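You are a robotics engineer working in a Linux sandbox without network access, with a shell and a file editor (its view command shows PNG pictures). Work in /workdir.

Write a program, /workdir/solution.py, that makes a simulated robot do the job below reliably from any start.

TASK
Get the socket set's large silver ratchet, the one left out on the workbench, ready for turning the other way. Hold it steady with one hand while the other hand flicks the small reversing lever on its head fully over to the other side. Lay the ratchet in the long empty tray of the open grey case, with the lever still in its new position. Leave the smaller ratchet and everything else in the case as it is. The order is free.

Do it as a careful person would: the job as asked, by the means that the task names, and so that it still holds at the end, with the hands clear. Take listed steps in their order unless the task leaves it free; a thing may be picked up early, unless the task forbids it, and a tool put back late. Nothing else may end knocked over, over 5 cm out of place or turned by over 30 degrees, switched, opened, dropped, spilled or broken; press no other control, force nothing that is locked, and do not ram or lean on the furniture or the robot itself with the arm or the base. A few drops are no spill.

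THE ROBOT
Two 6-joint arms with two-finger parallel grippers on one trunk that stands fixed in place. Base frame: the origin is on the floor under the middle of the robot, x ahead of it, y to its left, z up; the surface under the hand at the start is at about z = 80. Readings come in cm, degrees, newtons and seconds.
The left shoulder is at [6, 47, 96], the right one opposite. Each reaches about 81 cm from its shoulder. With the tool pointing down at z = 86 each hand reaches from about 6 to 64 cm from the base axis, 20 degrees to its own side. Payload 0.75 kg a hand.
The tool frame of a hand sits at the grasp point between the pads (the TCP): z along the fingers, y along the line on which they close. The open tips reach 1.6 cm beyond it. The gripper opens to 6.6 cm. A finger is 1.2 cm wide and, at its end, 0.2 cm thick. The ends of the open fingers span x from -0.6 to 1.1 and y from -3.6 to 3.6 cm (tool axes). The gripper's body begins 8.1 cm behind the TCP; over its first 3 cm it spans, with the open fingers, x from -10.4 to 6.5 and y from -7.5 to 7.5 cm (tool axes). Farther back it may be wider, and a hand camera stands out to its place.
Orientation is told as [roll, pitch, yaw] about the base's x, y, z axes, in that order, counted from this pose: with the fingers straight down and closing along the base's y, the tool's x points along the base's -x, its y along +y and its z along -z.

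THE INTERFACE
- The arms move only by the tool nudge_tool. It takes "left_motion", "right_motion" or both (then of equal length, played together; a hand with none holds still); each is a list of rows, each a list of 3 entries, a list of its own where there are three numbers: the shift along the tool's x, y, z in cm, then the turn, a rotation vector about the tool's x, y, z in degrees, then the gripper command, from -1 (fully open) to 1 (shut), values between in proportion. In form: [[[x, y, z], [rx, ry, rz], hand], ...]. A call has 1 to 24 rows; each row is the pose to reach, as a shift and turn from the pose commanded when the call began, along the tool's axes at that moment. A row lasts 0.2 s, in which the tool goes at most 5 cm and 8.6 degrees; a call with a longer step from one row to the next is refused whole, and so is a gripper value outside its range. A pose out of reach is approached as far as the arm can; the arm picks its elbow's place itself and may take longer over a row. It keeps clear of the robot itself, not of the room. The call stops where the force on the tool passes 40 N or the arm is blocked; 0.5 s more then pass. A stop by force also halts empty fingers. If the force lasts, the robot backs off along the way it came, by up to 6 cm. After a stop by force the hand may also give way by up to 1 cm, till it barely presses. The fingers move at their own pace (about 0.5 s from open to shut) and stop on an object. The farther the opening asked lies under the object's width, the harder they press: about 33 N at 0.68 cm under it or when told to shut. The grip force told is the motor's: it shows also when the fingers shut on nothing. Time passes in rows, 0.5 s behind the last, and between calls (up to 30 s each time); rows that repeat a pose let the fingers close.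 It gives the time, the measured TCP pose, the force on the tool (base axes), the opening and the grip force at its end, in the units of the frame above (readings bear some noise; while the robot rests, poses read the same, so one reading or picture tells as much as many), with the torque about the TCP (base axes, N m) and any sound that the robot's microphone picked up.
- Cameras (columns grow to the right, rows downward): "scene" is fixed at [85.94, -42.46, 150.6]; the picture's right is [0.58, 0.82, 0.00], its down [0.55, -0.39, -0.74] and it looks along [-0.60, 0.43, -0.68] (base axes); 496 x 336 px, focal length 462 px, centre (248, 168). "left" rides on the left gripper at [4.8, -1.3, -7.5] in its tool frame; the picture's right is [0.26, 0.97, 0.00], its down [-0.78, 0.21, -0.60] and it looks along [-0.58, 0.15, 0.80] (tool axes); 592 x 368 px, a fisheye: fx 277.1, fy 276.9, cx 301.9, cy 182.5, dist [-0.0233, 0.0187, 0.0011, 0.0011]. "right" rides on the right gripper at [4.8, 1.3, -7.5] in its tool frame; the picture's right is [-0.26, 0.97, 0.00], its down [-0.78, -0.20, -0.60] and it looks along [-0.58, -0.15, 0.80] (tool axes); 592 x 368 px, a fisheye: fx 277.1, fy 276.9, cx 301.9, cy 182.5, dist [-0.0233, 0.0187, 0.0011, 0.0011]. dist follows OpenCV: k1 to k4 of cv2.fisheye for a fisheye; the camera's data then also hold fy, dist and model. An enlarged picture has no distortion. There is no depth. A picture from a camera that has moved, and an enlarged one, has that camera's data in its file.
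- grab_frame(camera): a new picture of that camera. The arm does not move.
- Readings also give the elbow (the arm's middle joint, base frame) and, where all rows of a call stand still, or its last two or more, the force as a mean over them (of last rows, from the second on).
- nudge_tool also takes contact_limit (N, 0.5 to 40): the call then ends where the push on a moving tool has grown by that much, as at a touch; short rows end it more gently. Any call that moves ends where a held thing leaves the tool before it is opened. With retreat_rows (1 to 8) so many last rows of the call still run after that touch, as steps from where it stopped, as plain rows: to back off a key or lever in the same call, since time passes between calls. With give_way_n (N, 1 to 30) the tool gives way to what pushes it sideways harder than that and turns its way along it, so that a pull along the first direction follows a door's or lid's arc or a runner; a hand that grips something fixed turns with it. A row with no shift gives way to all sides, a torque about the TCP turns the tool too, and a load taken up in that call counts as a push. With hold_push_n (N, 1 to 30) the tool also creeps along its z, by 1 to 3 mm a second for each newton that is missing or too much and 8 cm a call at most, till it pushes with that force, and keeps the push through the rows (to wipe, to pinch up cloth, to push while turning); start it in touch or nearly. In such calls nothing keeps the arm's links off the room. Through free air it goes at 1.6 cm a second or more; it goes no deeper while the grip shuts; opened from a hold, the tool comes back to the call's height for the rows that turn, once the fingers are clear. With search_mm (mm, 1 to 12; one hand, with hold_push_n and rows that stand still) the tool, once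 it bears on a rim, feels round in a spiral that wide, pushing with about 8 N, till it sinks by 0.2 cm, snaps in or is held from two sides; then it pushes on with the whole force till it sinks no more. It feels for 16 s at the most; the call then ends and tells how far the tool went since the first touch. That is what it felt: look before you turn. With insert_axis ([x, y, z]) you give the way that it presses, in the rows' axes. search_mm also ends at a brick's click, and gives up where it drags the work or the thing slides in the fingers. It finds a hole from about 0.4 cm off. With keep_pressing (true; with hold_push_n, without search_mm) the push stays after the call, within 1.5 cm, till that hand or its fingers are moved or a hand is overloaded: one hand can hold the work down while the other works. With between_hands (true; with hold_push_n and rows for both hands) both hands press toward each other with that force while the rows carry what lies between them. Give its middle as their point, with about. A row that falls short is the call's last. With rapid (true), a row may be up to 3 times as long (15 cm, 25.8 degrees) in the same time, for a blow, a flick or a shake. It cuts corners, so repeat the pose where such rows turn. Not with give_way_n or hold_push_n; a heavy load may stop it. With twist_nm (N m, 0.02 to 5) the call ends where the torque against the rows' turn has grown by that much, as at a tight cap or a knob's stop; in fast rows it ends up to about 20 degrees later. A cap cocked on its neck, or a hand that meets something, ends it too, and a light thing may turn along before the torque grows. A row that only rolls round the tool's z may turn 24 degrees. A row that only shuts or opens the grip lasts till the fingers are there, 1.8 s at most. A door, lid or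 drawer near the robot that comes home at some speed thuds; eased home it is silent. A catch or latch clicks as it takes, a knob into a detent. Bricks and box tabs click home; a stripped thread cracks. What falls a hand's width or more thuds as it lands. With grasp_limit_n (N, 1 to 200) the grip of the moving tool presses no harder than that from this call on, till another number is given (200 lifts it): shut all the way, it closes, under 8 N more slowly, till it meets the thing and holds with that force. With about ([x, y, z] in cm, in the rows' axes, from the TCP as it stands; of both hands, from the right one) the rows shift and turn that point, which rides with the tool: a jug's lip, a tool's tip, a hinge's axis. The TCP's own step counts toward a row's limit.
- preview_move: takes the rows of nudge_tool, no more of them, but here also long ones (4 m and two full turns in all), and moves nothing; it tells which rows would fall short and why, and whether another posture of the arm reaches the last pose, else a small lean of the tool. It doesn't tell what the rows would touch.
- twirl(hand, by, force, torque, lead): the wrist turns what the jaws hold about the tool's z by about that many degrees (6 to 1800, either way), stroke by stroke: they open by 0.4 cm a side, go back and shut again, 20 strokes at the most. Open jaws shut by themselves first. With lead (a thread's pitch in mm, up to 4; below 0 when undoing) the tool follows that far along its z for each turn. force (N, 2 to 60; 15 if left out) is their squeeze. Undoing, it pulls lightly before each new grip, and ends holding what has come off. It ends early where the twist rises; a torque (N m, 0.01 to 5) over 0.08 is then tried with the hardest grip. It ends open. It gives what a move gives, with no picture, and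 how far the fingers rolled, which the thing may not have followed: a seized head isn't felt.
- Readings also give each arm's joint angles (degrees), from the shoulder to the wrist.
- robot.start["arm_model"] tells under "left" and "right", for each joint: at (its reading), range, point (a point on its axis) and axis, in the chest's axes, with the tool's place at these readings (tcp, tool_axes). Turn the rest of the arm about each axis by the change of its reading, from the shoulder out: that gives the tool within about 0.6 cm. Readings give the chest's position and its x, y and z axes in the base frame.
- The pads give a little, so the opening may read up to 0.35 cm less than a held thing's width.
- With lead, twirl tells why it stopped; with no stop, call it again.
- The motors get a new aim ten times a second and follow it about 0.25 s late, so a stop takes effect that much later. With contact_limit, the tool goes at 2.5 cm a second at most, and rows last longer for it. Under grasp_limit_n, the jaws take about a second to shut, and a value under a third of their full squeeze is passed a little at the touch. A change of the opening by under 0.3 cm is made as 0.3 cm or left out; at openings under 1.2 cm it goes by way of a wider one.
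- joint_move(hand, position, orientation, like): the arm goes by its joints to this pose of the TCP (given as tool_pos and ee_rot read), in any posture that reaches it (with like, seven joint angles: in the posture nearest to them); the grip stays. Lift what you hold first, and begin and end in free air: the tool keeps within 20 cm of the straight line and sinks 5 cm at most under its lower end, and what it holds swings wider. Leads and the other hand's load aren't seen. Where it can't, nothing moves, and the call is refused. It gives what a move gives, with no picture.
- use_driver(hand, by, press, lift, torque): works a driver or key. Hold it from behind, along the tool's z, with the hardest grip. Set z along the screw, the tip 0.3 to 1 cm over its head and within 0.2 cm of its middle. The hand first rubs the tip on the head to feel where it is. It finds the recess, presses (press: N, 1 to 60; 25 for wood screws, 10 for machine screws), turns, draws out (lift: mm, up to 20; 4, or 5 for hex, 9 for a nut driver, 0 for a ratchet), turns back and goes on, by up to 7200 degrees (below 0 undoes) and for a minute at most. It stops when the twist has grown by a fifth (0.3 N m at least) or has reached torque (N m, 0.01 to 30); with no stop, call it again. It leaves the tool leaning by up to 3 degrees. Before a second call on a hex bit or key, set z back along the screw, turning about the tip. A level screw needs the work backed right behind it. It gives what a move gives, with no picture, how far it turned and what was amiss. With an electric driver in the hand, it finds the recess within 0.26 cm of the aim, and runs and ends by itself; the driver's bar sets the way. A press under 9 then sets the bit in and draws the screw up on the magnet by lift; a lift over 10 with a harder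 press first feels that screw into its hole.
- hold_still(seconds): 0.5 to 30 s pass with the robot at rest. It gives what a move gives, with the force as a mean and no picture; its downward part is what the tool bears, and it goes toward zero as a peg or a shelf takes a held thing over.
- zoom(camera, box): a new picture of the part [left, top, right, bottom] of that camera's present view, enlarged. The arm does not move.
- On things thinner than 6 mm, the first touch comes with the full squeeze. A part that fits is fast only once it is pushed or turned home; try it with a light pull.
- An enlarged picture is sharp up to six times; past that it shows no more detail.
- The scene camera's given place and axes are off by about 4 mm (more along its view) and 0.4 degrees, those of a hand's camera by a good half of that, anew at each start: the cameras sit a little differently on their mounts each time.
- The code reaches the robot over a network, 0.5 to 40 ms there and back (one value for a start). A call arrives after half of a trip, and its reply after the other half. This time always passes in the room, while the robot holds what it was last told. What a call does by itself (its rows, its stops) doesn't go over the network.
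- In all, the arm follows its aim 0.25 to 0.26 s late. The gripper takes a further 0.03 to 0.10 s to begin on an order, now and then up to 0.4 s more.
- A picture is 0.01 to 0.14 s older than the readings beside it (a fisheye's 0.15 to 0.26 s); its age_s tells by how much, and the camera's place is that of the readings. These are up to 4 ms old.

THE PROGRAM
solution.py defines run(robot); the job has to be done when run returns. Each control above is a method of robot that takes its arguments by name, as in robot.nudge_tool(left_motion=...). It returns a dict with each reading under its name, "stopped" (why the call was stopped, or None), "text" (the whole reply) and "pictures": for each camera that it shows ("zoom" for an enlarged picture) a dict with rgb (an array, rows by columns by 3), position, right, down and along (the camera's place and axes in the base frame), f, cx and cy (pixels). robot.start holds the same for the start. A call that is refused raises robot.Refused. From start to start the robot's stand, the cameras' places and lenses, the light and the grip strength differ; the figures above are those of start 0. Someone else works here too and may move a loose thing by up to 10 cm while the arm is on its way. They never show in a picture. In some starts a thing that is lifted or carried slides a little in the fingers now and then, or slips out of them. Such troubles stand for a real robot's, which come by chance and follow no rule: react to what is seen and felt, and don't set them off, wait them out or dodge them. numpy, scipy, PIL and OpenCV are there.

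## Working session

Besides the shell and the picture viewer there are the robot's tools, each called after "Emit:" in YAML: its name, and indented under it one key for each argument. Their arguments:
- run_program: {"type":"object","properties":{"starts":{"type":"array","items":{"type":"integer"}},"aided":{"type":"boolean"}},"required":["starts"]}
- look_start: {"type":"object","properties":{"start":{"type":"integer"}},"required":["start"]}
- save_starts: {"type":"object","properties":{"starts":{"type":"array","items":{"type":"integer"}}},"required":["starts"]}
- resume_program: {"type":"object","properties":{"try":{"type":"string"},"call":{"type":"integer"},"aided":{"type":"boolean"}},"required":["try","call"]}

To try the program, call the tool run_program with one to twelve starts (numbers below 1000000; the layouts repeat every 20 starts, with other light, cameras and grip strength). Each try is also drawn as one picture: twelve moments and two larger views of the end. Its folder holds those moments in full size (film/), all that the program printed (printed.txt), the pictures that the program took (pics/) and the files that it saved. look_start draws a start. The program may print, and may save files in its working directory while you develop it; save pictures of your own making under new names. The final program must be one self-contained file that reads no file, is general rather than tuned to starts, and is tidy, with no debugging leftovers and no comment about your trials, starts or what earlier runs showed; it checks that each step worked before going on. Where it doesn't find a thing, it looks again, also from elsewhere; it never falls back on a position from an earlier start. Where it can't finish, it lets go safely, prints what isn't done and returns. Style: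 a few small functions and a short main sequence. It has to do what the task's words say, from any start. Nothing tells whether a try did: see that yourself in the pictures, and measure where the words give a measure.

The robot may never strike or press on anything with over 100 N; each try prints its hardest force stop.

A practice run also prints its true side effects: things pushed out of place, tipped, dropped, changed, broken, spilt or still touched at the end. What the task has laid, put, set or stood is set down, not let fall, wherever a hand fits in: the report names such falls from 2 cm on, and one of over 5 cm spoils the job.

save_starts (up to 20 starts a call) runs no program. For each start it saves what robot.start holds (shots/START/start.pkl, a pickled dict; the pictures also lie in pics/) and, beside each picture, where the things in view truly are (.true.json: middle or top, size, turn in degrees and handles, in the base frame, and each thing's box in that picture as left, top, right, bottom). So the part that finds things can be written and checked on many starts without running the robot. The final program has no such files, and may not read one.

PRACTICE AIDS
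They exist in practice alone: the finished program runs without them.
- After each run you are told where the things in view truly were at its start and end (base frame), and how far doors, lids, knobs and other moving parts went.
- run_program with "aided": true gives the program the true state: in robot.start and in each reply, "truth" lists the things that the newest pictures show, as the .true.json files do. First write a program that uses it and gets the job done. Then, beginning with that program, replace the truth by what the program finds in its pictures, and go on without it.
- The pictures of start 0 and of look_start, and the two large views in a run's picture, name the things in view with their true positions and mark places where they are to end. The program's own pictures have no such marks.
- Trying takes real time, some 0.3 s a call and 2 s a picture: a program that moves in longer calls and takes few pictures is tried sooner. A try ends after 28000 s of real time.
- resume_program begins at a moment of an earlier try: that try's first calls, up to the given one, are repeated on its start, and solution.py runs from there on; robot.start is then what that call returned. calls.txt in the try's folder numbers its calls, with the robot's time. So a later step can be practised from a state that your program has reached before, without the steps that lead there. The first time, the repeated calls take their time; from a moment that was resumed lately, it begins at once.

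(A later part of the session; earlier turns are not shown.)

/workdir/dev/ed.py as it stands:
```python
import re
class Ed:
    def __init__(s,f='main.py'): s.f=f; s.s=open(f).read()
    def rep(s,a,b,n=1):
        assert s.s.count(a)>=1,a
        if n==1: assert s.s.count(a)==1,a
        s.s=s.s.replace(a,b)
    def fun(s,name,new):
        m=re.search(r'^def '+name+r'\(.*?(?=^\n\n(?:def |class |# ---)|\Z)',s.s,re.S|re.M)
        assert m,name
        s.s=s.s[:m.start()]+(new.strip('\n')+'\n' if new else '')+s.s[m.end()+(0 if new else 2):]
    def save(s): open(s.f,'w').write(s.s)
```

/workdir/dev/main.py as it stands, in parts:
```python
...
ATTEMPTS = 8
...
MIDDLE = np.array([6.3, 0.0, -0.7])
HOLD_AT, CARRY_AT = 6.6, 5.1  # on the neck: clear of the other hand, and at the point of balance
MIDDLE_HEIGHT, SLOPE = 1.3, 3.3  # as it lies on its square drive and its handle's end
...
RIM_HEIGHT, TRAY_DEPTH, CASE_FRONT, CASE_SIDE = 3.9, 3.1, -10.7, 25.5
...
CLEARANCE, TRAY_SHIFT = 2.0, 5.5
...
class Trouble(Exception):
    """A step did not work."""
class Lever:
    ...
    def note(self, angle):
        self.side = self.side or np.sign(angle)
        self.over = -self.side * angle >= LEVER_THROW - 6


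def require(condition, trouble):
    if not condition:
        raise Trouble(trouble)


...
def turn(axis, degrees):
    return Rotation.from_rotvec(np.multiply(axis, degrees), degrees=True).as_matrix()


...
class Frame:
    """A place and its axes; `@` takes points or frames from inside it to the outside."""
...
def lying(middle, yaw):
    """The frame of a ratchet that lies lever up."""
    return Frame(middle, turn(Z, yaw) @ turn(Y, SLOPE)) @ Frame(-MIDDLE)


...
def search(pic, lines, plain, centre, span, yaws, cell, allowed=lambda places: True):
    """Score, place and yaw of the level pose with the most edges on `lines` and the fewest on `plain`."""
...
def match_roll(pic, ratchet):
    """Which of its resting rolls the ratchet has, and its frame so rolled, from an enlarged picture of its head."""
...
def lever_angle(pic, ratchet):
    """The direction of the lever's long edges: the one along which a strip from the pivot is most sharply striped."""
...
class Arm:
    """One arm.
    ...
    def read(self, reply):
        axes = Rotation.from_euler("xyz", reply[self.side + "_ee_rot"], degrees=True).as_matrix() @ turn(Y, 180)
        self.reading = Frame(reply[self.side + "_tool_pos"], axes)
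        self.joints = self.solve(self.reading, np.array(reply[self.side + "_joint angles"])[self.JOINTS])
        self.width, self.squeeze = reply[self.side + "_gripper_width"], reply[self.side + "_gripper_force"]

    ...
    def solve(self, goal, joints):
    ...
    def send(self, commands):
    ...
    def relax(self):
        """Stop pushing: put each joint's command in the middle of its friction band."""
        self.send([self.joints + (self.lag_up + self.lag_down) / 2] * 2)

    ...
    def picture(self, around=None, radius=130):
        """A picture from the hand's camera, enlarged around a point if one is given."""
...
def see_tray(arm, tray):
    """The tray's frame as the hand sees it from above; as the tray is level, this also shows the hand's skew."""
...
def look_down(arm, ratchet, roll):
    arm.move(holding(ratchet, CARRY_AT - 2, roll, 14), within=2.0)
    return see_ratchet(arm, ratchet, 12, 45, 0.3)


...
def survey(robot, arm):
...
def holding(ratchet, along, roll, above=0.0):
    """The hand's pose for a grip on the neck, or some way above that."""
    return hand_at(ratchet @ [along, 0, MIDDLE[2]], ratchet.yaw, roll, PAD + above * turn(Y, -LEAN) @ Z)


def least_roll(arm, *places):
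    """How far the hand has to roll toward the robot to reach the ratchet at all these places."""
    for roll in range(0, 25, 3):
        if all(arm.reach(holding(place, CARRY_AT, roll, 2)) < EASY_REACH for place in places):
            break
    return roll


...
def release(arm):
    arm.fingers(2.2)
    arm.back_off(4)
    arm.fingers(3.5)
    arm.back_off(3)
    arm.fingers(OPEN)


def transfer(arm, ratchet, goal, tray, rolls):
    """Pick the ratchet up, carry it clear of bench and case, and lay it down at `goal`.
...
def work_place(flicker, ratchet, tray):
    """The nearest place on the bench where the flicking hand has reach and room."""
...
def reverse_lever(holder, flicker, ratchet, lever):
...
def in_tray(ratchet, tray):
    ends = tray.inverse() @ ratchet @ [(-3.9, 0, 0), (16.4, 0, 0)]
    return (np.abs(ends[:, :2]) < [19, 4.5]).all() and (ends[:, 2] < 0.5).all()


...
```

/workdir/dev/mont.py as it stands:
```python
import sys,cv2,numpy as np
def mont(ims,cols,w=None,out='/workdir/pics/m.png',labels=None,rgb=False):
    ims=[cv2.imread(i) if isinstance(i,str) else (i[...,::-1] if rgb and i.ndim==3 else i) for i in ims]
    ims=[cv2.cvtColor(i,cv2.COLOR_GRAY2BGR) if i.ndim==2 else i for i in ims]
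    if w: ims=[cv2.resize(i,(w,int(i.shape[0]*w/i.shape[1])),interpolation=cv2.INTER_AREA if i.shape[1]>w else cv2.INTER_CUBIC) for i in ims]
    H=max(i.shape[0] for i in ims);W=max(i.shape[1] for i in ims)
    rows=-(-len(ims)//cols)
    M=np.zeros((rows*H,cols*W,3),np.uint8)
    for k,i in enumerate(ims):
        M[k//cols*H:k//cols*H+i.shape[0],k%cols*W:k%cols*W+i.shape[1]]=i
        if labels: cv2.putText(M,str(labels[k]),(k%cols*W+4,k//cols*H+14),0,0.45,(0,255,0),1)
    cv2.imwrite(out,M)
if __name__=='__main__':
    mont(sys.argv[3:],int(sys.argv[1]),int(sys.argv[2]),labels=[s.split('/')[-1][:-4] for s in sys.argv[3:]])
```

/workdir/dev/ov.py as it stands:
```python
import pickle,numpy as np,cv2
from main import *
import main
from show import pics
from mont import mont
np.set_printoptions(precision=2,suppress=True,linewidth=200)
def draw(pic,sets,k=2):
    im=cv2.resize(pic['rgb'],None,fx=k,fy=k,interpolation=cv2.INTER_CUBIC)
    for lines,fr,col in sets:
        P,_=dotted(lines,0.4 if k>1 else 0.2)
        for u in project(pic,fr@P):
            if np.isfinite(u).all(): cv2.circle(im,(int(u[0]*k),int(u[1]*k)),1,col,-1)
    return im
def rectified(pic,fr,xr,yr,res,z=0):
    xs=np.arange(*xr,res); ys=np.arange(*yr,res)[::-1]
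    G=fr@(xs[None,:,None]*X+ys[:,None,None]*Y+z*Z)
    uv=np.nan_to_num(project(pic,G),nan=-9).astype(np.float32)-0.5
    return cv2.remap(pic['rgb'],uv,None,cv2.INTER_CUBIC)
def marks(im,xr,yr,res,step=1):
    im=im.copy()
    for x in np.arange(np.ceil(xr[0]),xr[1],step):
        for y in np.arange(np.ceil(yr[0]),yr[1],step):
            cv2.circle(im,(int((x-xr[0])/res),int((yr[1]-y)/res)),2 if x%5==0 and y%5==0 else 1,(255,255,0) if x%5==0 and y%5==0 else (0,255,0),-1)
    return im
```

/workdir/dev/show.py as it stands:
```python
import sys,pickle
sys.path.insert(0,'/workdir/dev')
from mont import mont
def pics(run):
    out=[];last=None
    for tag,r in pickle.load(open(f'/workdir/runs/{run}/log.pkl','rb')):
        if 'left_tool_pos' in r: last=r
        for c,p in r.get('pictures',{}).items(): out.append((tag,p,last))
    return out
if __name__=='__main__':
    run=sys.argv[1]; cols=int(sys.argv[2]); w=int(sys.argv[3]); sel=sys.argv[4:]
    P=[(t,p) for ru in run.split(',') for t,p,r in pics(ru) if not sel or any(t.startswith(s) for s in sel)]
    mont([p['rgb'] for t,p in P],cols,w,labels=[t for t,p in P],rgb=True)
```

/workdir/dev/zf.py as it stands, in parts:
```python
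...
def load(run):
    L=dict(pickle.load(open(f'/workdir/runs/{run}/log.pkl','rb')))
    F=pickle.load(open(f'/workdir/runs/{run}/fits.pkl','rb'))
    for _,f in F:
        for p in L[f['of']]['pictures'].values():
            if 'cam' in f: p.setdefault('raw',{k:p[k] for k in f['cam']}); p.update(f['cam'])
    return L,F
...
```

View /workdir/runs/021_start46/film.png

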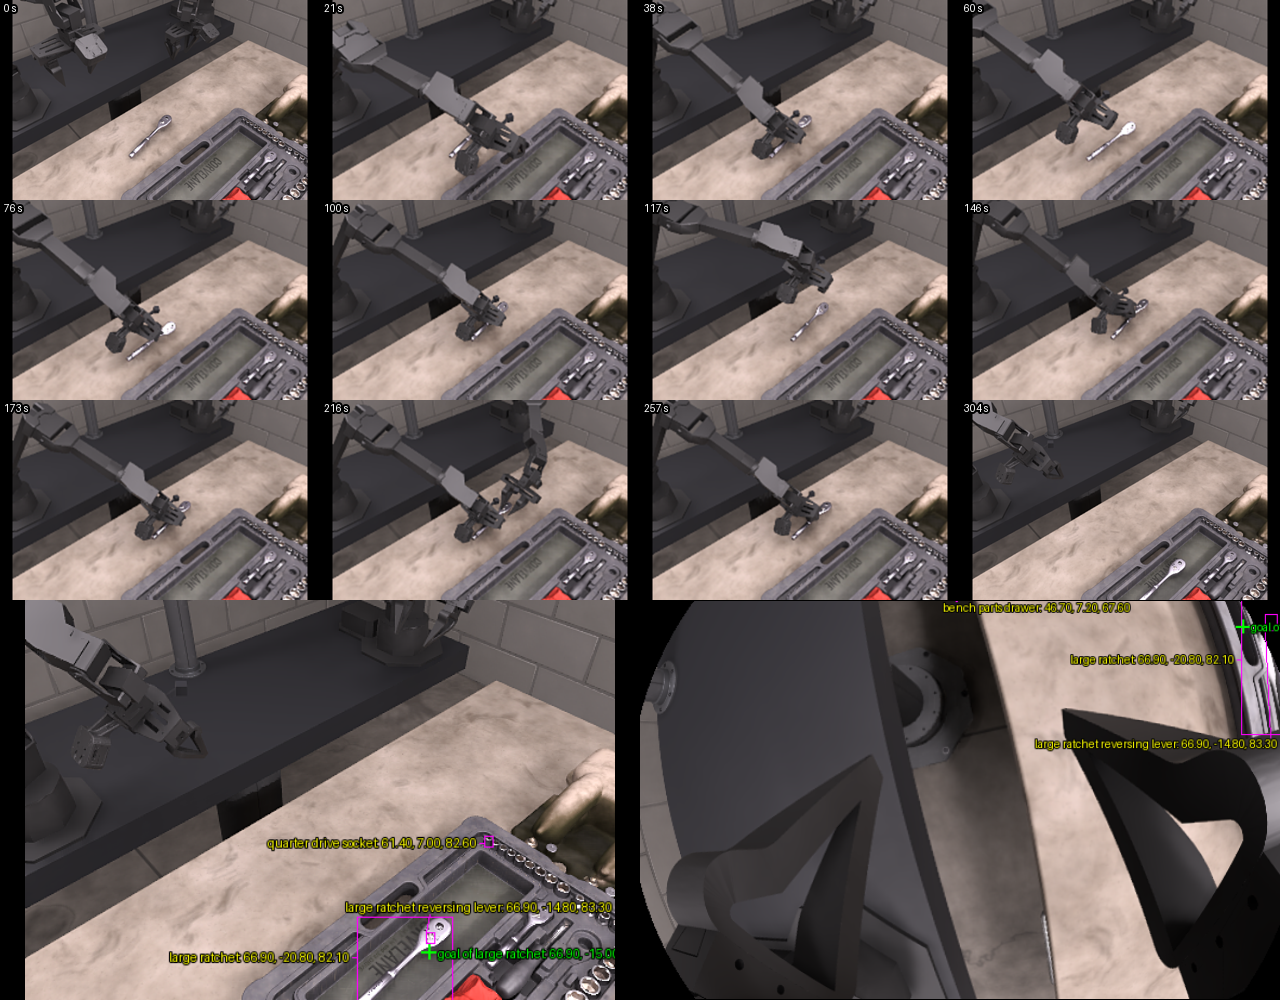

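```bash
cd /workdir/dev; cat > rel.py <<'E'
import glob,re,sys,pickle,numpy as np
np.set_printoptions(precision=2,suppress=True,linewidth=200,sign=' ',floatmode='fixed')
for r in sorted(sum((glob.glob(f'/workdir/runs/{a}_*') for a in sys.argv[1:]),[])):
    log=pickle.load(open(r+'/log.pkl','rb'))
    N=open(r+'/notes.txt').read().splitlines()
    lev=[(int(l.split()[0]),re.search(r'TRUE lever \[(.*?)\] \[(.*?)\]',l)[2]) for l in N if 'TRUE lever' in l]
    rolls=[(int(l.split()[0]),l.split()[2]) for l in N if 'least_roll' in l]
    mv=[(i,x) for i,(t,x) in enumerate(log) if 'right_motion' in x.get('args',{})]
    for k in range(3,len(mv)-1):
        i,x=mv[k]; p=mv[k-1][1]
        if p['args']['right_motion'][-1][2]==1 and x['args']['right_motion'][-1][2]<0.9 and 0.6<p['right_gripper_width']<1.8 and i-mv[k-1][0]==1:
            P=[np.array(mv[j][1]['right_tool_pos']) for j in (k-2,k-1,k,k+1)]
            b=[a for n,a in lev if n<=i][-1]; a=[a for n,a in lev if n>i]
            print(r[14:].ljust(12),'roll',[a for n,a in rolls if n<=i][-1].rjust(2),'x',round(P[0][0]),'relax',P[1]-P[0],'open',P[2]-P[1],'back',P[3]-P[2],'tilt',b.split(',')[0],'->',a and a[0].split(',')[0])
E
python rel.py 014 016 017 018 021
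```

```text
014_start10  roll 24 x 61 relax [ 0.06 -0.05  0.01] open [ 0.02 -0.08  0.06] back [-1.50 -2.43  2.45] tilt 0.06 -> 0.0
014_start11  roll  6 x 57 relax [ 0.01 -0.09 -0.01] open [ 0.09  0.07  0.06] back [-0.34 -2.05  3.03] tilt -0.79 -> -0.71
014_start12  roll 18 x 62 relax [-0.02  0.02  0.01] open [ 0.12 -0.02  0.11] back [-0.91 -1.91  3.08] tilt 0.03 -> 0.0
014_start13  roll  0 x 57 relax [ 0.03  0.02  0.21] open [ 0.14  0.08  0.07] back [ 0.08 -1.95  3.10] tilt -0.04 -> -0.01
014_start14  roll 18 x 62 relax [ 0.00  0.02  0.01] open [ 0.03 -0.01  0.05] back [-1.15 -1.95  2.62] tilt 0.02 -> 0.0
014_start21  roll  0 x 45 relax [ 0.01 -0.03  0.02] open [ 0.04  0.01  0.09] back [ 0.34 -1.76  3.33] tilt 0.01 -> 0.01
014_start21  roll 21 x 67 relax [ 0.09  0.00  0.18] open [ 0.20  0.13  0.43] back [-1.51 -1.98  2.28] tilt 0.13 -> 0.0
014_start22  roll 24 x 61 relax [ 0.28  0.06  0.42] open [-0.02 -0.07 -0.10] back [-1.46 -1.79  2.64] tilt 0.08 -> 0.0
014_start26  roll  0 x 45 relax [-0.01  0.00  0.02] open [ 0.04 -0.01  0.03] back [ 0.25 -1.98  3.12] tilt 0.01 -> 0.01
014_start26  roll 18 x 67 relax [ 0.01  0.03  0.05] open [ 0.00  0.04  0.06] back [-0.88 -2.00  2.99] tilt 0.32 -> 0.72
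014_start3   roll  3 x 57 relax [-0.01  0.04  0.11] open [-0.02 -0.01 -0.07] back [-0.14 -1.92  3.11] tilt -0.01 -> 0.0
014_start7   roll 24 x 62 relax [ 0.01 -0.03  0.18] open [ 0.26 -0.02  0.22] back [-1.53 -1.89  3.39] tilt 0.04 -> -0.33Traceback (most recent call last):
  File "/workdir/dev/rel.py", line 4, in <module>
    log=pickle.load(open(r+'/log.pkl','rb'))
                    ~~~~^^^^^^^^^^^^^^^^^^^
FileNotFoundError: [Errno 2] No such file or directory: '/workdir/runs/016_start13/log.pkl'
```

```bash
cd /workdir/dev; python rel.py 017 018 020 021
```

```text
017_start10  roll 24 x 61 relax [ 0.03  0.03  0.00] open [ 0.03 -0.09  0.07] back [-1.37 -1.88  2.52] tilt 0.1 -> 0.0
017_start12  roll 18 x 62 relax [ 0.01  0.02 -0.02] open [ 0.08  0.06  0.11] back [-1.09 -1.76  3.09] tilt 0.09 -> 0.0
017_start13  roll  0 x 57 relax [-0.12  0.03  0.00] open [ 0.00  0.02  0.03] back [ 0.25 -1.88  3.24] tilt -0.03 -> 0.0
017_start14  roll 18 x 61 relax [ 0.02  0.03  0.01] open [ 0.01  0.03 -0.01] back [-1.23 -1.97  2.50] tilt 0.02 -> 0.0
017_start15  roll 15 x 61 relax [ 0.17  0.02  0.27] open [ 0.05 -0.05 -0.04] back [-1.03 -1.88  3.00] tilt 0.0 -> 0.0
017_start16  roll 15 x 62 relax [-0.05  0.01  0.03] open [ 0.05  0.03  0.05] back [-1.10 -2.02  2.82] tilt -0.02 -> 0.0
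017_start17  roll 15 x 62 relax [ 0.10 -0.07  0.09] open [-0.02  0.21  0.18] back [-0.83 -1.85  3.04] tilt -0.02 -> 0.0
017_start18  roll 18 x 61 relax [ 0.01  0.00  0.00] open [ 0.03 -0.02  0.04] back [-1.26 -1.98  2.71] tilt 0.06 -> 0.0
017_start22  roll 24 x 61 relax [ 0.00 -0.03  0.01] open [ 0.09 -0.01  0.04] back [-1.58 -1.89  2.27] tilt 0.27 -> 0.72
017_start26  roll  0 x 44 relax [ 0.00  0.00  0.02] open [ 0.00  0.01  0.01] back [ 0.24 -1.83  3.31] tilt 0.01 -> 0.01
017_start26  roll 18 x 67 relax [ 0.14  0.07  0.48] open [ 0.02  0.06  0.09] back [-1.49 -1.99  1.90] tilt 0.15 -> 0.0
018_start18  roll 18 x 62 relax [-0.08 -0.05 -0.01] open [-0.01 -0.02  0.00] back [-1.01 -1.95  3.02] tilt 0.0 -> 0.0
018_start19  roll 15 x 62 relax [ 0.04  0.02  0.05] open [ 0.06  0.00  0.02] back [-0.87 -1.89  3.10] tilt -0.01 -> 0.0
018_start22  roll 24 x 62 relax [ 0.21  0.13  0.59] open [ 0.02 -0.04 -0.06] back [-1.65 -2.03  2.34] tilt 0.02 -> 0.72
018_start26  roll  0 x 44 relax [ 0.00  0.02  0.04] open [-0.01  0.06  0.07] back [ 0.45 -1.72  3.48] tilt 0.03 -> 0.01
018_start26  roll 18 x 67 relax [-0.04 -0.01  0.21] open [ 0.17  0.00 -0.12] back [-1.06 -1.85  2.70] tilt -0.07 -> 0.0
018_start27  roll 24 x 62 relax [-0.04  0.00  0.00] open [ 0.37 -0.05  0.34] back [-1.67 -2.04  2.66] tilt -0.07 -> -0.03
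018_start30  roll 24 x 62 relax [-0.07 -0.01  0.08] open [ 0.02  0.00 -0.01] back [-1.41 -2.01  2.52] tilt -0.06 -> 0.0
018_start41  roll  0 x 43 relax [ 0.00  0.00  0.02] open [ 0.00  0.02  0.02] back [ 0.34 -1.69  3.51] tilt -0.7 -> -0.7
018_start41  roll  0 x 44 relax [-0.03 -0.03  0.02] open [ 0.00  0.03  0.03] back [ 0.38 -2.06  2.99] tilt -0.7 -> -0.7
018_start41  roll  0 x 44 relax [ 0.02  0.00  0.02] open [ 0.05  0.05  0.06] back [ 0.39 -1.98  3.18] tilt -0.72 -> -0.7
018_start41  roll  0 x 45 relax [ 0.01  0.00  0.02] open [ 0.04 -0.01  0.01] back [ 0.09 -2.09  2.94] tilt -0.7 -> -0.7
018_start41  roll  0 x 45 relax [-0.02  0.02  0.02] open [ 0.05  0.00  0.04] back [ 0.32 -2.03  3.24] tilt -0.71 -> -0.7
018_start41  roll  0 x 45 relax [ 0.00 -0.01  0.02] open [ 0.04  0.04  0.04] back [ 0.40 -2.05  3.14] tilt -0.7 -> -0.7
018_start41  roll  0 x 45 relax [ 0.05  0.04  0.02] open [-0.06  0.00  0.03] back [ 0.32 -1.98  3.04] tilt -0.7 -> -0.7
018_start41  roll  0 x 46 relax [-0.01 -0.01  0.01] open [ 0.01  0.00  0.01] back [ 0.19 -2.12  2.48] tilt -0.7 -> []
018_start7   roll 24 x 62 relax [ 0.00  0.02  0.03] open [ 0.28 -0.10  0.28] back [-1.30 -2.10  3.01] tilt 0.78 -> 0.72
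020_start4   roll  0 x 40 relax [ 0.00  0.01 -0.01] open [-0.03  0.01  0.04] back [ 1.54 -1.86  2.39] tilt 0.1 -> 0.01
020_start4   roll  0 x 38 relax [-0.01 -0.02 -0.01] open [ 0.12 -0.08  0.23] back [-0.94 -2.20  3.44] tilt -0.68 -> -0.7
020_start4   roll  0 x 39 relax [ 0.00  0.00 -0.01] open [ 0.03  0.08  0.10] back [-0.94 -2.02  3.45] tilt -0.99 -> -0.71
020_start6   roll  0 x 45 relax [-0.02  0.00  0.05] open [-0.04  0.06  0.12] back [ 1.48 -1.72  3.03] tilt -0.65 -> -0.71
020_start6   roll  0 x 45 relax [-0.03  0.01  0.05] open [ 0.02  0.04  0.07] back [ 1.60 -1.54  3.15] tilt 0.02 -> 0.01
020_start6   roll  0 x 44 relax [ 0.04  0.02  0.03] open [ 0.11  0.14  0.25] back [-1.27 -2.23  3.26] tilt -0.7 -> -0.7
020_start6   roll  0 x 43 relax [ 0.02  0.03  0.05] open [ 0.03  0.05  0.03] back [-0.98 -2.04  3.43] tilt -0.98 -> -0.71
021_start41  roll  0 x 45 relax [ 0.02  0.00  0.02] open [ 0.02  0.00  0.03] back [ 0.48 -2.02  3.35] tilt 0.01 -> 0.01
021_start41  roll 18 x 67 relax [-0.07 -0.03  0.03] open [ 0.06  0.02  0.08] back [-1.02 -2.10  2.61] tilt -0.08 -> 0.0
021_start46  roll  0 x 44 relax [ 0.00  0.01  0.02] open [ 0.00  0.01  0.03] back [ 0.12 -1.86  2.41] tilt 0.71 -> 0.71
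021_start46  roll  0 x 43 relax [ 0.03  0.04  0.01] open [ 0.01  0.03  0.02] back [-1.06 -2.37  2.28] tilt -0.12 -> 0.01
021_start46  roll 15 x 67 relax [-0.01  0.00  0.02] open [ 0.01  0.02 -0.10] back [-1.28 -2.07  1.62] tilt -0.04 -> 0.0
021_start61  roll  0 x 45 relax [ 0.00 -0.01  0.02] open [-0.01 -0.01  0.00] back [ 0.24 -2.03  3.26] tilt -0.01 -> 0.01
021_start61  roll 15 x 66 relax [ 0.00  0.00  0.02] open [ 0.01  0.05  0.06] back [-0.84 -1.82  3.36] tilt -0.58 -> -0.71
021_start66  roll  0 x 44 relax [ 0.01 -0.02  0.03] open [ 0.04  0.00  0.05] back [ 0.45 -1.89  3.32] tilt -0.06 -> 0.01
021_start66  roll 18 x 67 relax [ 0.02  0.01  0.19] open [ 0.12  0.13  0.30] back [-1.31 -2.03  2.20] tilt 0.0 -> 0.0
```

```bash
cd /workdir/dev; cat > k5.py <<'E'
from ov import *
log=pickle.load(open('/workdir/runs/021_start46/log.pkl','rb'))
class R: start=log[0][1]
h,f=Arm(R,'right'),Arm(R,'left')
print(R.start['arm_model']['right']['range'])
for tx,ty in [(56.9,-10),(66.9,-15),(61.9,0),(56.9,-5),(61.9,-5)]:
    tray=Frame([tx,ty,83.9],turn(Z,-90))
    r=lying(tray@[4.4,-22.4,-2.6],-80); p=work_place(f,r,tray)
    print('tray',tx,ty,'place',p@MIDDLE)
    for above in (0,2,9):
        j=h.joints; out=[]
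        for roll in list(range(0,-24,-2))+list(range(-23,24,2)):
            j=h.solve(holding(p,CARRY_AT,roll,above),j)
            if roll in(-23,0,23) : out.append((roll,np.round(j[3:]).astype(int).tolist()))
        print('  above',above,out)
E
python k5.py
```

```text
[[-175.0, 175.0], [-104.0, 70.0], [0.0, 0.0], [2.0, 178.0], [-175.0, 175.0], [-105.0, 126.0], [-175.0, 175.0]]
tray 56.9 -10 place [ 34.2 -14.4  81.3]
  above 0 [(0, [46, 37, 82]), (-23, [42, 64, 96]), (23, [94, 13, 28])]
  above 2 [(0, [44, 40, 86]), (-23, [40, 66, 98]), (23, [82, 13, 41])]
  above 9 [(0, [36, 49, 96]), (-23, [37, 77, 106]), (23, [40, 17, 86])]
tray 66.9 -15 place [44.2 -9.4 81.3]
  above 0 [(0, [36, 50, 93]), (-23, [37, 79, 108]), (23, [52, 20, 68])]
  above 2 [(0, [35, 52, 95]), (-23, [37, 82, 110]), (23, [48, 21, 73])]
  above 9 [(0, [31, 60, 102]), (-23, [36, 97, 119]), (23, [35, 26, 88])]
tray 61.9 0 place [39.2 -4.4 81.3]
  above 0 [(0, [36, 45, 100]), (-23, [39, 73, 111]), (23, [44, 15, 83])]
  above 2 [(0, [35, 47, 102]), (-23, [38, 76, 114]), (23, [38, 16, 89])]
  above 9 [(0, [30, 55, 109]), (-23, [37, 89, 122]), (23, [23, 22, 107])]
tray 56.9 -5 place [34.2 -9.4 81.3]
  above 0 [(0, [43, 37, 91]), (-23, [42, 64, 102]), (23, [78, 10, 49])]
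  above 2 [(0, [41, 40, 94]), (-23, [41, 67, 105]), (23, [64, 10, 64])]
  above 9 [(0, [34, 49, 104]), (-23, [38, 77, 112]), (23, [27, 16, 104])]
tray 61.9 -5 place [39.2 -9.4 81.3]
  above 0 [(0, [40, 43, 92]), (-23, [39, 71, 104]), (23, [62, 15, 61])]
  above 2 [(0, [38, 45, 94]), (-23, [38, 74, 106]), (23, [55, 15, 69])]
  above 9 [(0, [33, 54, 102]), (-23, [37, 85, 114]), (23, [33, 21, 93])]
```

```bash
cd /workdir/dev; cp main.py main_v8.py; cat > e10.py <<'E'
from ed import Ed
e=Ed()
e.rep('''    def relax(self):
        """Stop pushing: put each joint's command in the middle of its friction band."""
        self.send([self.joints + (self.lag_up + self.lag_down) / 2] * 2)
''','''    def relax(self, share=1.0):
        """Stop pushing: take each joint's command that share of the way to the middle of its friction band."""
        middle = self.joints + (self.lag_up + self.lag_down) / 2
        self.send([self.command + share * (middle - self.command)] * 2)
''')
e.rep('''"the ratchet slipped out of the hand")
    arm.relax()''','''"the ratchet has slipped out of the hand")
    arm.relax(0.5)''')
e.rep('''RIGHTING_ROLL = 23  # to either side, for rolling the ratchet from one resting roll to the next
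''','''RIGHTING_ROLLS = (19, -25)  # from the one to the other, the hand takes the ratchet to its next resting roll
''')
e.rep("ATTEMPTS = 8","ATTEMPTS, STEPS, SWEEPS = 8, 8, 5")
e.rep("sweeps <= 5","sweeps <= SWEEPS")
e.fun('check_lever','')
e.fun('bring_to_hands','''
def inspect(arm, ratchet, lever):
    """How far the ratchet lies rolled; once the lever is over, also looks whether it has stayed so."""
    pic = arm.picture(ratchet.pos, 60)
    roll, ratchet = match_roll(pic, ratchet)
    if lever.over:
        try:
            require(abs(roll) < 60, "the lever is out of sight")
            lever.note(lever_angle(pic, ratchet))
        except Trouble as trouble:
            print(f"As the ratchet lies now, {trouble}; it was over when last seen.")
    return roll
''')
e.rep('''    release(holder)
    return held
''','''    release(holder)
    return look_down(holder, held, 0)
''')
e.rep('''def reverse_lever(holder, flicker, ratchet, lever):
''','''def reverse_lever(holder, flicker, ratchet, lever):
    """Hold the ratchet on the bench with one hand while the other sweeps the lever over."""
''')
e.fun('lay_in_tray','''
def lay_in_tray(arm, ratchet, tray):
    goal = lying(tray @ [TRAY_SHIFT, 0, MIDDLE_HEIGHT - TRAY_DEPTH], tray.yaw)
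    roll = least_roll(arm, ratchet, goal)
    return transfer(arm, look_down(arm, ratchet, roll), goal, tray, (roll, roll))
''')
e.fun('do_job','''
def do_job(robot, holder, flicker, lever, any_side_up):
    """Look at the ratchet and take the step that is due, until it lies in the tray with its lever over."""
    tray, ratchet = survey(robot, holder)
    for _ in range(STEPS):
        roll, place = inspect(holder, ratchet, lever), work_place(flicker, ratchet, tray)
        if lever.over and in_tray(ratchet, tray):
            return
        if lever.over and (roll in (0, 180) or any_side_up):
            tray = see_tray(holder, tray)
            ratchet = lay_in_tray(holder, ratchet, tray)
        elif np.linalg.norm(place.pos - ratchet.pos) > 3 or abs(place.yaw - ratchet.yaw) > 12:
            ratchet = transfer(holder, ratchet, place, tray, [least_roll(holder, ratchet, place)] * 2)
        elif roll != 0:
            require(roll != 180, "the ratchet lies upside down")
            ratchet = transfer(holder, ratchet, place, tray, RIGHTING_ROLLS[::np.sign(roll)])
        else:
            ratchet = reverse_lever(holder, flicker, ratchet, lever)
    raise Trouble("the ratchet does not come to lie as it should")
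''')
e.rep("for _ in range(ATTEMPTS):","for attempt in range(ATTEMPTS):")
e.rep("do_job(robot, holder, flicker, lever)\n            print","do_job(robot, holder, flicker, lever, any_side_up=attempt >= ATTEMPTS / 2)\n            print")
e.save()
E
python e10.py; python -c "import main"; sed -n '/^def look_at_lever/,$p' main.py
cat > exp3.py <<'E'

_job, _once = do_job, []
def do_job(robot, holder, flicker, lever, any_side_up):
    if not _once:
        _once.append(1)
        tray, ratchet = survey(robot, holder)
        way = 1 if int(robot.start["pictures"]["scene"]["f"] * 100) % 2 else -1
        place = work_place(flicker, ratchet, tray)
        ratchet = transfer(holder, ratchet, place, tray, RIGHTING_ROLLS[::way])
        print("tipped", way, inspect(holder, ratchet, lever))
    return _job(robot, holder, flicker, lever, any_side_up)
E
cat main.py dbg.py exp3.py > ../solution.py
```

```text
def look_at_lever(arm, ratchet, lever):
    """Note the lever's position from above the head; gives the ratchet's frame and the picture."""
    arm.fingers(SWEEP_FROM)
    arm.move(flicking(ratchet) + 5 * Z)
    ratchet, pic = look_at_head(arm, ratchet)
    lever.note(lever_angle(pic, ratchet))
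    return ratchet, pic


# ---------------------------------------------------------------- the job

def inspect(arm, ratchet, lever):
    """How far the ratchet lies rolled; once the lever is over, also looks whether it has stayed so."""
    pic = arm.picture(ratchet.pos, 60)
    roll, ratchet = match_roll(pic, ratchet)
    if lever.over:
        try:
            require(abs(roll) < 60, "the lever is out of sight")
            lever.note(lever_angle(pic, ratchet))
        except Trouble as trouble:
            print(f"As the ratchet lies now, {trouble}; it was over when last seen.")
    return roll


def reverse_lever(holder, flicker, ratchet, lever):
    """Hold the ratchet on the bench with one hand while the other sweeps the lever over."""
    held = grasp(holder, ratchet, HOLD_AT, 0)
    ratchet, pic = look_at_lever(flicker, held, lever)
    spot, fingertip, sweeps = beside_lever(lever.side), see_fingertip(flicker, pic, lever.side), 0
    while not lever.over:
        sweeps += 1
        require(sweeps <= SWEEPS, "the lever did not go over")
        require(holder.holds(), "the ratchet is not in the hand")
        ratchet, landed = land_fingertip(flicker, ratchet, spot, fingertip)
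        if landed:
            sweep(flicker, (ratchet @ spot).axes @ (-lever.side * Y))
        flicker.move(flicker.tool + 3 * Z, 1.0, within=1.0)
        ratchet, _ = look_at_lever(flicker, ratchet, lever)
    flicker.park()
    release(holder)
    return look_down(holder, held, 0)


def in_tray(ratchet, tray):
    ends = tray.inverse() @ ratchet @ [(-3.9, 0, 0), (16.4, 0, 0)]
    return (np.abs(ends[:, :2]) < [19, 4.5]).all() and (ends[:, 2] < 0.5).all()


def lay_in_tray(arm, ratchet, tray):
    goal = lying(tray @ [TRAY_SHIFT, 0, MIDDLE_HEIGHT - TRAY_DEPTH], tray.yaw)
    roll = least_roll(arm, ratchet, goal)
    return transfer(arm, look_down(arm, ratchet, roll), goal, tray, (roll, roll))


def do_job(robot, holder, flicker, lever, any_side_up):
    """Look at the ratchet and take the step that is due, until it lies in the tray with its lever over."""
    tray, ratchet = survey(robot, holder)
    for _ in range(STEPS):
        roll, place = inspect(holder, ratchet, lever), work_place(flicker, ratchet, tray)
        if lever.over and in_tray(ratchet, tray):
            return
        if lever.over and (roll in (0, 180) or any_side_up):
            tray = see_tray(holder, tray)
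            ratchet = lay_in_tray(holder, ratchet, tray)
        elif np.linalg.norm(place.pos - ratchet.pos) > 3 or abs(place.yaw - ratchet.yaw) > 12:
            ratchet = transfer(holder, ratchet, place, tray, [least_roll(holder, ratchet, place)] * 2)
        elif roll != 0:
            require(roll != 180, "the ratchet lies upside down")
            ratchet = transfer(holder, ratchet, place, tray, RIGHTING_ROLLS[::np.sign(roll)])
        else:
            ratchet = reverse_lever(holder, flicker, ratchet, lever)
    raise Trouble("the ratchet does not come to lie as it should")


def run(robot):
    holder, flicker, lever = Arm(robot, "right"), Arm(robot, "left"), Lever()
    for attempt in range(ATTEMPTS):
        try:
            let_go(flicker)
            let_go(holder)
            do_job(robot, holder, flicker, lever, any_side_up=attempt >= ATTEMPTS / 2)
            print("Done: the lever is reversed and the ratchet lies in the tray.")
            break
        except (Trouble, robot.Refused) as trouble:
            print("A step failed:", trouble)
    else:
        print("Not done:", "laying the ratchet in the tray." if lever.over else "the lever and the tray.")
    for arm in (flicker, holder):
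        with suppress(robot.Refused):
            let_go(arm)
```

Emit:
run_program:
  starts: [40,43,45,48,42]
  aided: true

```text
start 40: the program ran to its end; ended at 311 s after 267 calls; force stops 0; side effects: none; picture: runs/022_start40/film.png
truly, at the start (base frame, cm): large ratchet middle [34.5, -14.4, 81.3], turned -80.0 degrees; large ratchet reversing lever middle [33.3, -8.5, 82.5], turned to -24.0 degrees (shut -24.0, open 24.0); case parts tray top [56.9, -10.0, 80.8], turned -90.0 degrees; large ratchet release button middle [33.0, -6.1, 82.6], slid to -0.0 (shut 0.0, open 0.2); quarter drive socket middle [51.4, -31.8, 82.6], turned -21.0 degrees; quarter drive socket middle [52.9, -31.8, 82.6], turned -173.0 degrees; quarter drive socket middle [54.4, -31.8, 82.6], turned 159.0 degrees; quarter drive socket middle [55.9, -31.8, 82.6], turned -12.0 degrees; quarter drive socket middle [51.4, 12.0, 82.6], turned 98.0 degrees; quarter drive socket middle [57.5, -31.8, 82.6], turned 81.0 degrees; quarter drive socket middle [52.8, 12.0, 82.6], turned -9.0 degrees; quarter drive socket middle [59.2, -31.8, 82.6], turned 153.0 degrees; quarter drive socket middle [54.2, 12.0, 82.6], turned 36.0 degrees; quarter drive socket middle [55.7, 12.0, 82.6], turned -105.0 degrees; quarter drive socket middle [61.0, -31.8, 82.6], turned 87.0 degrees; quarter drive socket middle [57.3, 12.0, 82.6], turned 90.0 degrees
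truly, at the end (base frame, cm): large ratchet middle [57.1, -15.5, 81.7], turned -89.0 degrees; large ratchet reversing lever middle [56.8, -9.4, 81.0], turned to 23.9 degrees (shut -24.0, open 24.0); case parts tray top [56.9, -10.0, 80.8], turned -90.0 degrees; quarter drive socket middle [51.4, -31.8, 82.6], turned -21.0 degrees; quarter drive socket middle [52.9, -31.8, 82.6], turned -173.0 degrees; quarter drive socket middle [51.4, 12.0, 82.6], turned 98.0 degrees; quarter drive socket middle [54.4, -31.8, 82.6], turned 159.0 degrees; quarter drive socket middle [52.8, 12.0, 82.6], turned -9.0 degrees; quarter drive socket middle [55.9, -31.8, 82.6], turned -12.0 degrees; flange nut middle [56.0, 18.2, 82.3], turned -90.0 degrees; wide stud washer middle [56.0, 18.2, 81.9], turned -90.0 degrees; quarter drive socket middle [54.2, 12.0, 82.6], turned 36.0 degrees; quarter drive socket middle [57.5, -31.8, 82.6], turned 81.0 degrees; quarter drive socket middle [55.7, 12.0, 82.6], turned -105.0 degrees; quarter drive socket middle [59.2, -31.8, 82.6], turned 153.0 degrees; quarter drive socket middle [57.3, 12.0, 82.6], turned 90.0 degrees
truly, parts that move: large ratchet reversing lever turns from -24 (shut) to 24 (open) degrees: -24 at the start, -24 to 24 on the way, 23.9 at the end; large ratchet release button slides from 0 (shut) to 2 (open) mm: -0 at the start, -0 to -0 on the way, -0 at the end; large ratchet square drive turns from 0 (shut) to 360 (open) degrees: 0.1 at the start, 0.1 to 1.1 on the way, 1.1 at the end; small ratchet reversing lever turns from -24 (shut) to 24 (open) degrees: -24 at the start, -24 to -24 on the way, -24 at the end
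tipped -1 46
A step failed: the ratchet has slipped out of the hand
As the ratchet lies now, the lever is out of sight; it was over when last seen.
As the ratchet lies now, the lever is out of sight; it was over when last seen.
Done: the lever is reversed and the ratchet lies in the tray.

start 43: the program ran to its end; ended at 259 s after 220 calls; force stops 0; side effects: none; picture: runs/022_start43/film.png
truly, at the start (base frame, cm): large ratchet middle [34.5, -9.4, 81.3], turned -80.0 degrees; large ratchet reversing lever middle [33.3, -3.5, 82.5], turned to -24.0 degrees (shut -24.0, open 24.0); case parts tray top [56.9, -5.0, 80.8], turned -90.0 degrees; large ratchet release button middle [33.0, -1.2, 82.6], slid to -0.0 (shut 0.0, open 0.2); quarter drive socket middle [51.4, 17.0, 82.6], turned 98.0 degrees; quarter drive socket middle [51.4, -26.8, 82.6], turned -21.0 degrees; quarter drive socket middle [52.8, 17.0, 82.6], turned -9.0 degrees; quarter drive socket middle [52.9, -26.8, 82.6], turned -173.0 degrees; quarter drive socket middle [54.2, 17.0, 82.6], turned 36.0 degrees; quarter drive socket middle [54.4, -26.8, 82.6], turned 159.0 degrees; quarter drive socket middle [55.7, 17.0, 82.6], turned -105.0 degrees; quarter drive socket middle [55.9, -26.8, 82.6], turned -12.0 degrees; quarter drive socket middle [57.5, -26.8, 82.6], turned 81.0 degrees; quarter drive socket middle [57.4, 17.0, 82.6], turned 90.0 degrees; flange nut middle [56.0, 23.2, 82.3], turned -90.0 degrees; quarter drive socket middle [59.2, -26.8, 82.6], turned 153.0 degrees
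truly, at the end (base frame, cm): large ratchet middle [56.8, -10.8, 82.1], turned -89.0 degrees; large ratchet reversing lever middle [56.8, -4.7, 83.3], turned to 24.0 degrees (shut -24.0, open 24.0); case parts tray top [56.9, -5.0, 80.8], turned -90.0 degrees; quarter drive socket middle [51.4, -26.8, 82.6], turned -21.0 degrees; quarter drive socket middle [51.4, 17.0, 82.6], turned 98.0 degrees; quarter drive socket middle [52.9, -26.8, 82.6], turned -173.0 degrees; quarter drive socket middle [52.8, 17.0, 82.6], turned -9.0 degrees; quarter drive socket middle [54.4, -26.8, 82.6], turned 159.0 degrees; quarter drive socket middle [54.2, 17.0, 82.6], turned 36.0 degrees; quarter drive socket middle [55.9, -26.8, 82.6], turned -12.0 degrees; flange nut middle [56.0, 23.2, 82.3], turned -90.0 degrees; quarter drive socket middle [55.7, 17.0, 82.6], turned -105.0 degrees; quarter drive socket middle [57.5, -26.8, 82.6], turned 81.0 degrees; quarter drive socket middle [57.4, 17.0, 82.6], turned 90.0 degrees; quarter drive socket middle [59.2, -26.8, 82.6], turned 153.0 degrees; quarter drive socket middle [59.1, 17.0, 82.6], turned 88.0 degrees
truly, parts that move: large ratchet reversing lever turns from -24 (shut) to 24 (open) degrees: -24 at the start, -24 to 24 on the way, 24 at the end; large ratchet release button slides from 0 (shut) to 2 (open) mm: -0 at the start, -0 to -0 on the way, -0 at the end; large ratchet square drive turns from 0 (shut) to 360 (open) degrees: 0.1 at the start, 0.1 to 0.1 on the way, 0.1 at the end; small ratchet reversing lever turns from -24 (shut) to 24 (open) degrees: -24 at the start, -24 to -24 on the way, -24 at the end
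tipped -1 46
Done: the lever is reversed and the ratchet lies in the tray.

start 45: the program ran to its end; ended at 246 s after 208 calls; force stops 0; side effects: none; picture: runs/022_start45/film.png
truly, at the start (base frame, cm): large ratchet middle [34.5, -14.4, 81.3], turned -80.0 degrees; large ratchet reversing lever middle [33.3, -8.5, 82.5], turned to -24.0 degrees (shut -24.0, open 24.0); case parts tray top [56.9, -10.0, 80.8], turned -90.0 degrees; quarter drive socket middle [51.4, -31.8, 82.6], turned -21.0 degrees; quarter drive socket middle [52.9, -31.8, 82.6], turned -173.0 degrees; quarter drive socket middle [54.4, -31.8, 82.6], turned 159.0 degrees; quarter drive socket middle [55.9, -31.8, 82.6], turned -12.0 degrees; quarter drive socket middle [59.2, -31.8, 82.6], turned 153.0 degrees; quarter drive socket middle [61.0, -31.8, 82.6], turned 87.0 degrees; large ratchet release button middle [33.0, -6.2, 82.6], slid to -0.0 (shut 0.0, open 0.2); quarter drive socket middle [62.9, -31.8, 82.6], turned -115.0 degrees; steel parts dish middle [57.0, -53.0, 82.1], turned -90.0 degrees; quarter drive socket middle [65.0, -31.8, 82.6], turned 6.0 degrees; three-eighths drive socket middle [69.0, -31.8, 82.5], turned 120.0 degrees; quarter drive socket middle [51.4, 12.0, 82.6], turned 98.0 degrees; three-eighths drive socket middle [71.2, -31.8, 82.5], turned -112.0 degrees
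truly, at the end (base frame, cm): large ratchet middle [56.7, -15.9, 82.1], turned -91.0 degrees; large ratchet reversing lever middle [56.9, -9.9, 83.3], turned to 24.0 degrees (shut -24.0, open 24.0); case parts tray top [56.9, -10.0, 80.8], turned -90.0 degrees; quarter drive socket middle [51.4, -31.8, 82.6], turned -21.0 degrees; quarter drive socket middle [52.9, -31.8, 82.6], turned -173.0 degrees; quarter drive socket middle [51.4, 12.0, 82.6], turned 98.0 degrees; quarter drive socket middle [54.4, -31.8, 82.6], turned 159.0 degrees; quarter drive socket middle [52.8, 12.0, 82.6], turned -9.0 degrees; quarter drive socket middle [55.9, -31.8, 82.6], turned -12.0 degrees; flange nut middle [56.0, 18.2, 82.3], turned -90.0 degrees; wide stud washer middle [56.0, 18.2, 81.9], turned -90.0 degrees; quarter drive socket middle [54.2, 12.0, 82.6], turned 36.0 degrees; quarter drive socket middle [55.7, 12.0, 82.6], turned -105.0 degrees; quarter drive socket middle [57.4, 12.0, 82.6], turned 90.0 degrees; large ratchet release button middle [56.8, -7.5, 83.4], slid to -0.0 (shut 0.0, open 0.2); quarter drive socket middle [59.1, 12.0, 82.6], turned 88.0 degrees
truly, parts that move: large ratchet reversing lever turns from -24 (shut) to 24 (open) degrees: -24 at the start, -24 to 24 on the way, 24 at the end; large ratchet release button slides from 0 (shut) to 2 (open) mm: -0 at the start, -0 to -0 on the way, -0 at the end; large ratchet square drive turns from 0 (shut) to 360 (open) degrees: 0.1 at the start, 0.1 to 0.1 on the way, 0.1 at the end; small ratchet reversing lever turns from -24 (shut) to 24 (open) degrees: -24 at the start, -24 to -24 on the way, -24 at the end
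tipped -1 46
Done: the lever is reversed and the ratchet lies in the tray.

start 48: the program ran to its end; ended at 276 s after 249 calls; force stops 0; side effects: none; picture: runs/022_start48/film.png
truly, at the start (base frame, cm): large ratchet middle [34.5, -9.4, 81.3], turned -80.0 degrees; large ratchet reversing lever middle [33.3, -3.5, 82.5], turned to -24.0 degrees (shut -24.0, open 24.0); case parts tray top [56.9, -5.0, 80.8], turned -90.0 degrees; large ratchet release button middle [33.0, -1.2, 82.6], slid to -0.0 (shut 0.0, open 0.2); quarter drive socket middle [51.4, 17.0, 82.6], turned 98.0 degrees; quarter drive socket middle [52.8, 17.0, 82.6], turned -9.0 degrees; quarter drive socket middle [54.2, 17.0, 82.6], turned 36.0 degrees; quarter drive socket middle [55.7, 17.0, 82.6], turned -105.0 degrees; quarter drive socket middle [57.4, 17.0, 82.6], turned 90.0 degrees; flange nut middle [56.0, 23.2, 82.3], turned -90.0 degrees; quarter drive socket middle [59.1, 17.0, 82.6], turned 88.0 degrees; wide stud washer middle [56.0, 23.2, 81.9], turned -90.0 degrees; quarter drive socket middle [51.4, -26.8, 82.6], turned -21.0 degrees; quarter drive socket middle [52.9, -26.8, 82.6], turned -173.0 degrees; quarter drive socket middle [61.0, 17.0, 82.6], turned 89.0 degrees; quarter drive socket middle [54.4, -26.8, 82.6], turned 159.0 degrees
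truly, at the end (base frame, cm): large ratchet middle [56.7, -10.8, 82.1], turned -91.0 degrees; large ratchet reversing lever middle [56.9, -4.8, 83.3], turned to 24.0 degrees (shut -24.0, open 24.0); case parts tray top [56.9, -5.0, 80.8], turned -90.0 degrees; quarter drive socket middle [51.4, -26.8, 82.6], turned -21.0 degrees; quarter drive socket middle [52.9, -26.8, 82.6], turned -173.0 degrees; quarter drive socket middle [51.4, 17.0, 82.6], turned 98.0 degrees; quarter drive socket middle [54.4, -26.8, 82.6], turned 159.0 degrees; quarter drive socket middle [52.8, 17.0, 82.6], turned -9.0 degrees; quarter drive socket middle [55.9, -26.8, 82.6], turned -12.0 degrees; quarter drive socket middle [54.2, 17.0, 82.6], turned 36.0 degrees; flange nut middle [56.0, 23.2, 82.3], turned -90.0 degrees; wide stud washer middle [56.0, 23.2, 81.9], turned -90.0 degrees; quarter drive socket middle [55.7, 17.0, 82.6], turned -105.0 degrees; quarter drive socket middle [57.5, -26.8, 82.6], turned 81.0 degrees; quarter drive socket middle [57.4, 17.0, 82.6], turned 90.0 degrees; quarter drive socket middle [59.2, -26.8, 82.6], turned 153.0 degrees
truly, parts that move: large ratchet reversing lever turns from -24 (shut) to 24 (open) degrees: -24 at the start, -24 to 24 on the way, 24 at the end; large ratchet release button slides from 0 (shut) to 2 (open) mm: -0 at the start, -0 to -0 on the way, -0 at the end; large ratchet square drive turns from 0 (shut) to 360 (open) degrees: 0.1 at the start, -0.1 to 0.1 on the way, -0.1 at the end; small ratchet reversing lever turns from -24 (shut) to 24 (open) degrees: -24 at the start, -24 to -24 on the way, -24 at the end
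tipped -1 46
Done: the lever is reversed and the ratchet lies in the tray.

start 42: the program ran to its end; ended at 273 s after 231 calls; force stops 0; side effects: none; picture: runs/022_start42/film.png
truly, at the start (base frame, cm): large ratchet middle [39.5, -4.4, 81.3], turned -80.0 degrees; large ratchet reversing lever middle [38.3, 1.5, 82.5], turned to -24.0 degrees (shut -24.0, open 24.0); case parts tray top [61.9, 0.0, 80.8], turned -90.0 degrees; large ratchet release button middle [38.0, 3.9, 82.6], slid to -0.0 (shut 0.0, open 0.2); quarter drive socket middle [56.4, 22.0, 82.6], turned 98.0 degrees; quarter drive socket middle [57.8, 22.0, 82.6], turned -9.0 degrees; quarter drive socket middle [59.2, 22.0, 82.6], turned 36.0 degrees; quarter drive socket middle [60.7, 22.0, 82.6], turned -105.0 degrees; quarter drive socket middle [62.3, 22.0, 82.6], turned 90.0 degrees; flange nut middle [61.0, 28.2, 82.3], turned -90.0 degrees; bench parts drawer middle [41.7, 22.2, 67.6], slid to 0.0 (shut 0.0, open 33.0); quarter drive socket middle [64.1, 22.0, 82.6], turned 88.0 degrees; wide stud washer middle [61.0, 28.2, 81.9], turned -90.0 degrees; quarter drive socket middle [56.4, -21.8, 82.6], turned -21.0 degrees; quarter drive socket middle [66.0, 22.0, 82.6], turned 89.0 degrees; quarter drive socket middle [57.9, -21.8, 82.6], turned -173.0 degrees
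truly, at the end (base frame, cm): large ratchet middle [61.6, -5.4, 82.1], turned -89.0 degrees; large ratchet reversing lever middle [61.6, 0.7, 83.3], turned to 24.0 degrees (shut -24.0, open 24.0); case parts tray top [61.9, 0.0, 80.8], turned -90.0 degrees; quarter drive socket middle [56.4, -21.8, 82.6], turned -21.0 degrees; quarter drive socket middle [56.4, 22.0, 82.6], turned 98.0 degrees; quarter drive socket middle [57.8, 22.0, 82.6], turned -9.0 degrees; quarter drive socket middle [57.9, -21.8, 82.6], turned -173.0 degrees; quarter drive socket middle [59.2, 22.0, 82.6], turned 36.0 degrees; quarter drive socket middle [59.4, -21.8, 82.6], turned 159.0 degrees; quarter drive socket middle [60.7, 22.0, 82.6], turned -105.0 degrees; quarter drive socket middle [60.9, -21.8, 82.6], turned -12.0 degrees; flange nut middle [61.0, 28.2, 82.3], turned -90.0 degrees; wide stud washer middle [61.0, 28.2, 81.9], turned -90.0 degrees; quarter drive socket middle [62.3, 22.0, 82.6], turned 90.0 degrees; quarter drive socket middle [62.5, -21.8, 82.6], turned 81.0 degrees; quarter drive socket middle [64.1, 22.0, 82.6], turned 88.0 degrees
truly, parts that move: large ratchet reversing lever turns from -24 (shut) to 24 (open) degrees: -24 at the start, -24 to 24 on the way, 24 at the end; large ratchet release button slides from 0 (shut) to 2 (open) mm: -0 at the start, -0 to -0 on the way, -0 at the end; bench parts drawer slides from 0 (shut) to 330 (open) mm: 0 at the start, 0 to 0 on the way, 0 at the end; bench tool drawer slides from 0 (shut) to 330 (open) mm: 0 at the start, 0 to 0 on the way, 0 at the end; large ratchet square drive turns from 0 (shut) to 360 (open) degrees: -0 at the start, -0 to -0 on the way, 0 at the end; small ratchet reversing lever turns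 from -24 (shut) to 24 (open) degrees: -24 at the start, -24 to -24 on the way, -24 at the end
tipped -1 46
Done: the lever is reversed and the ratchet lies in the tray.
```

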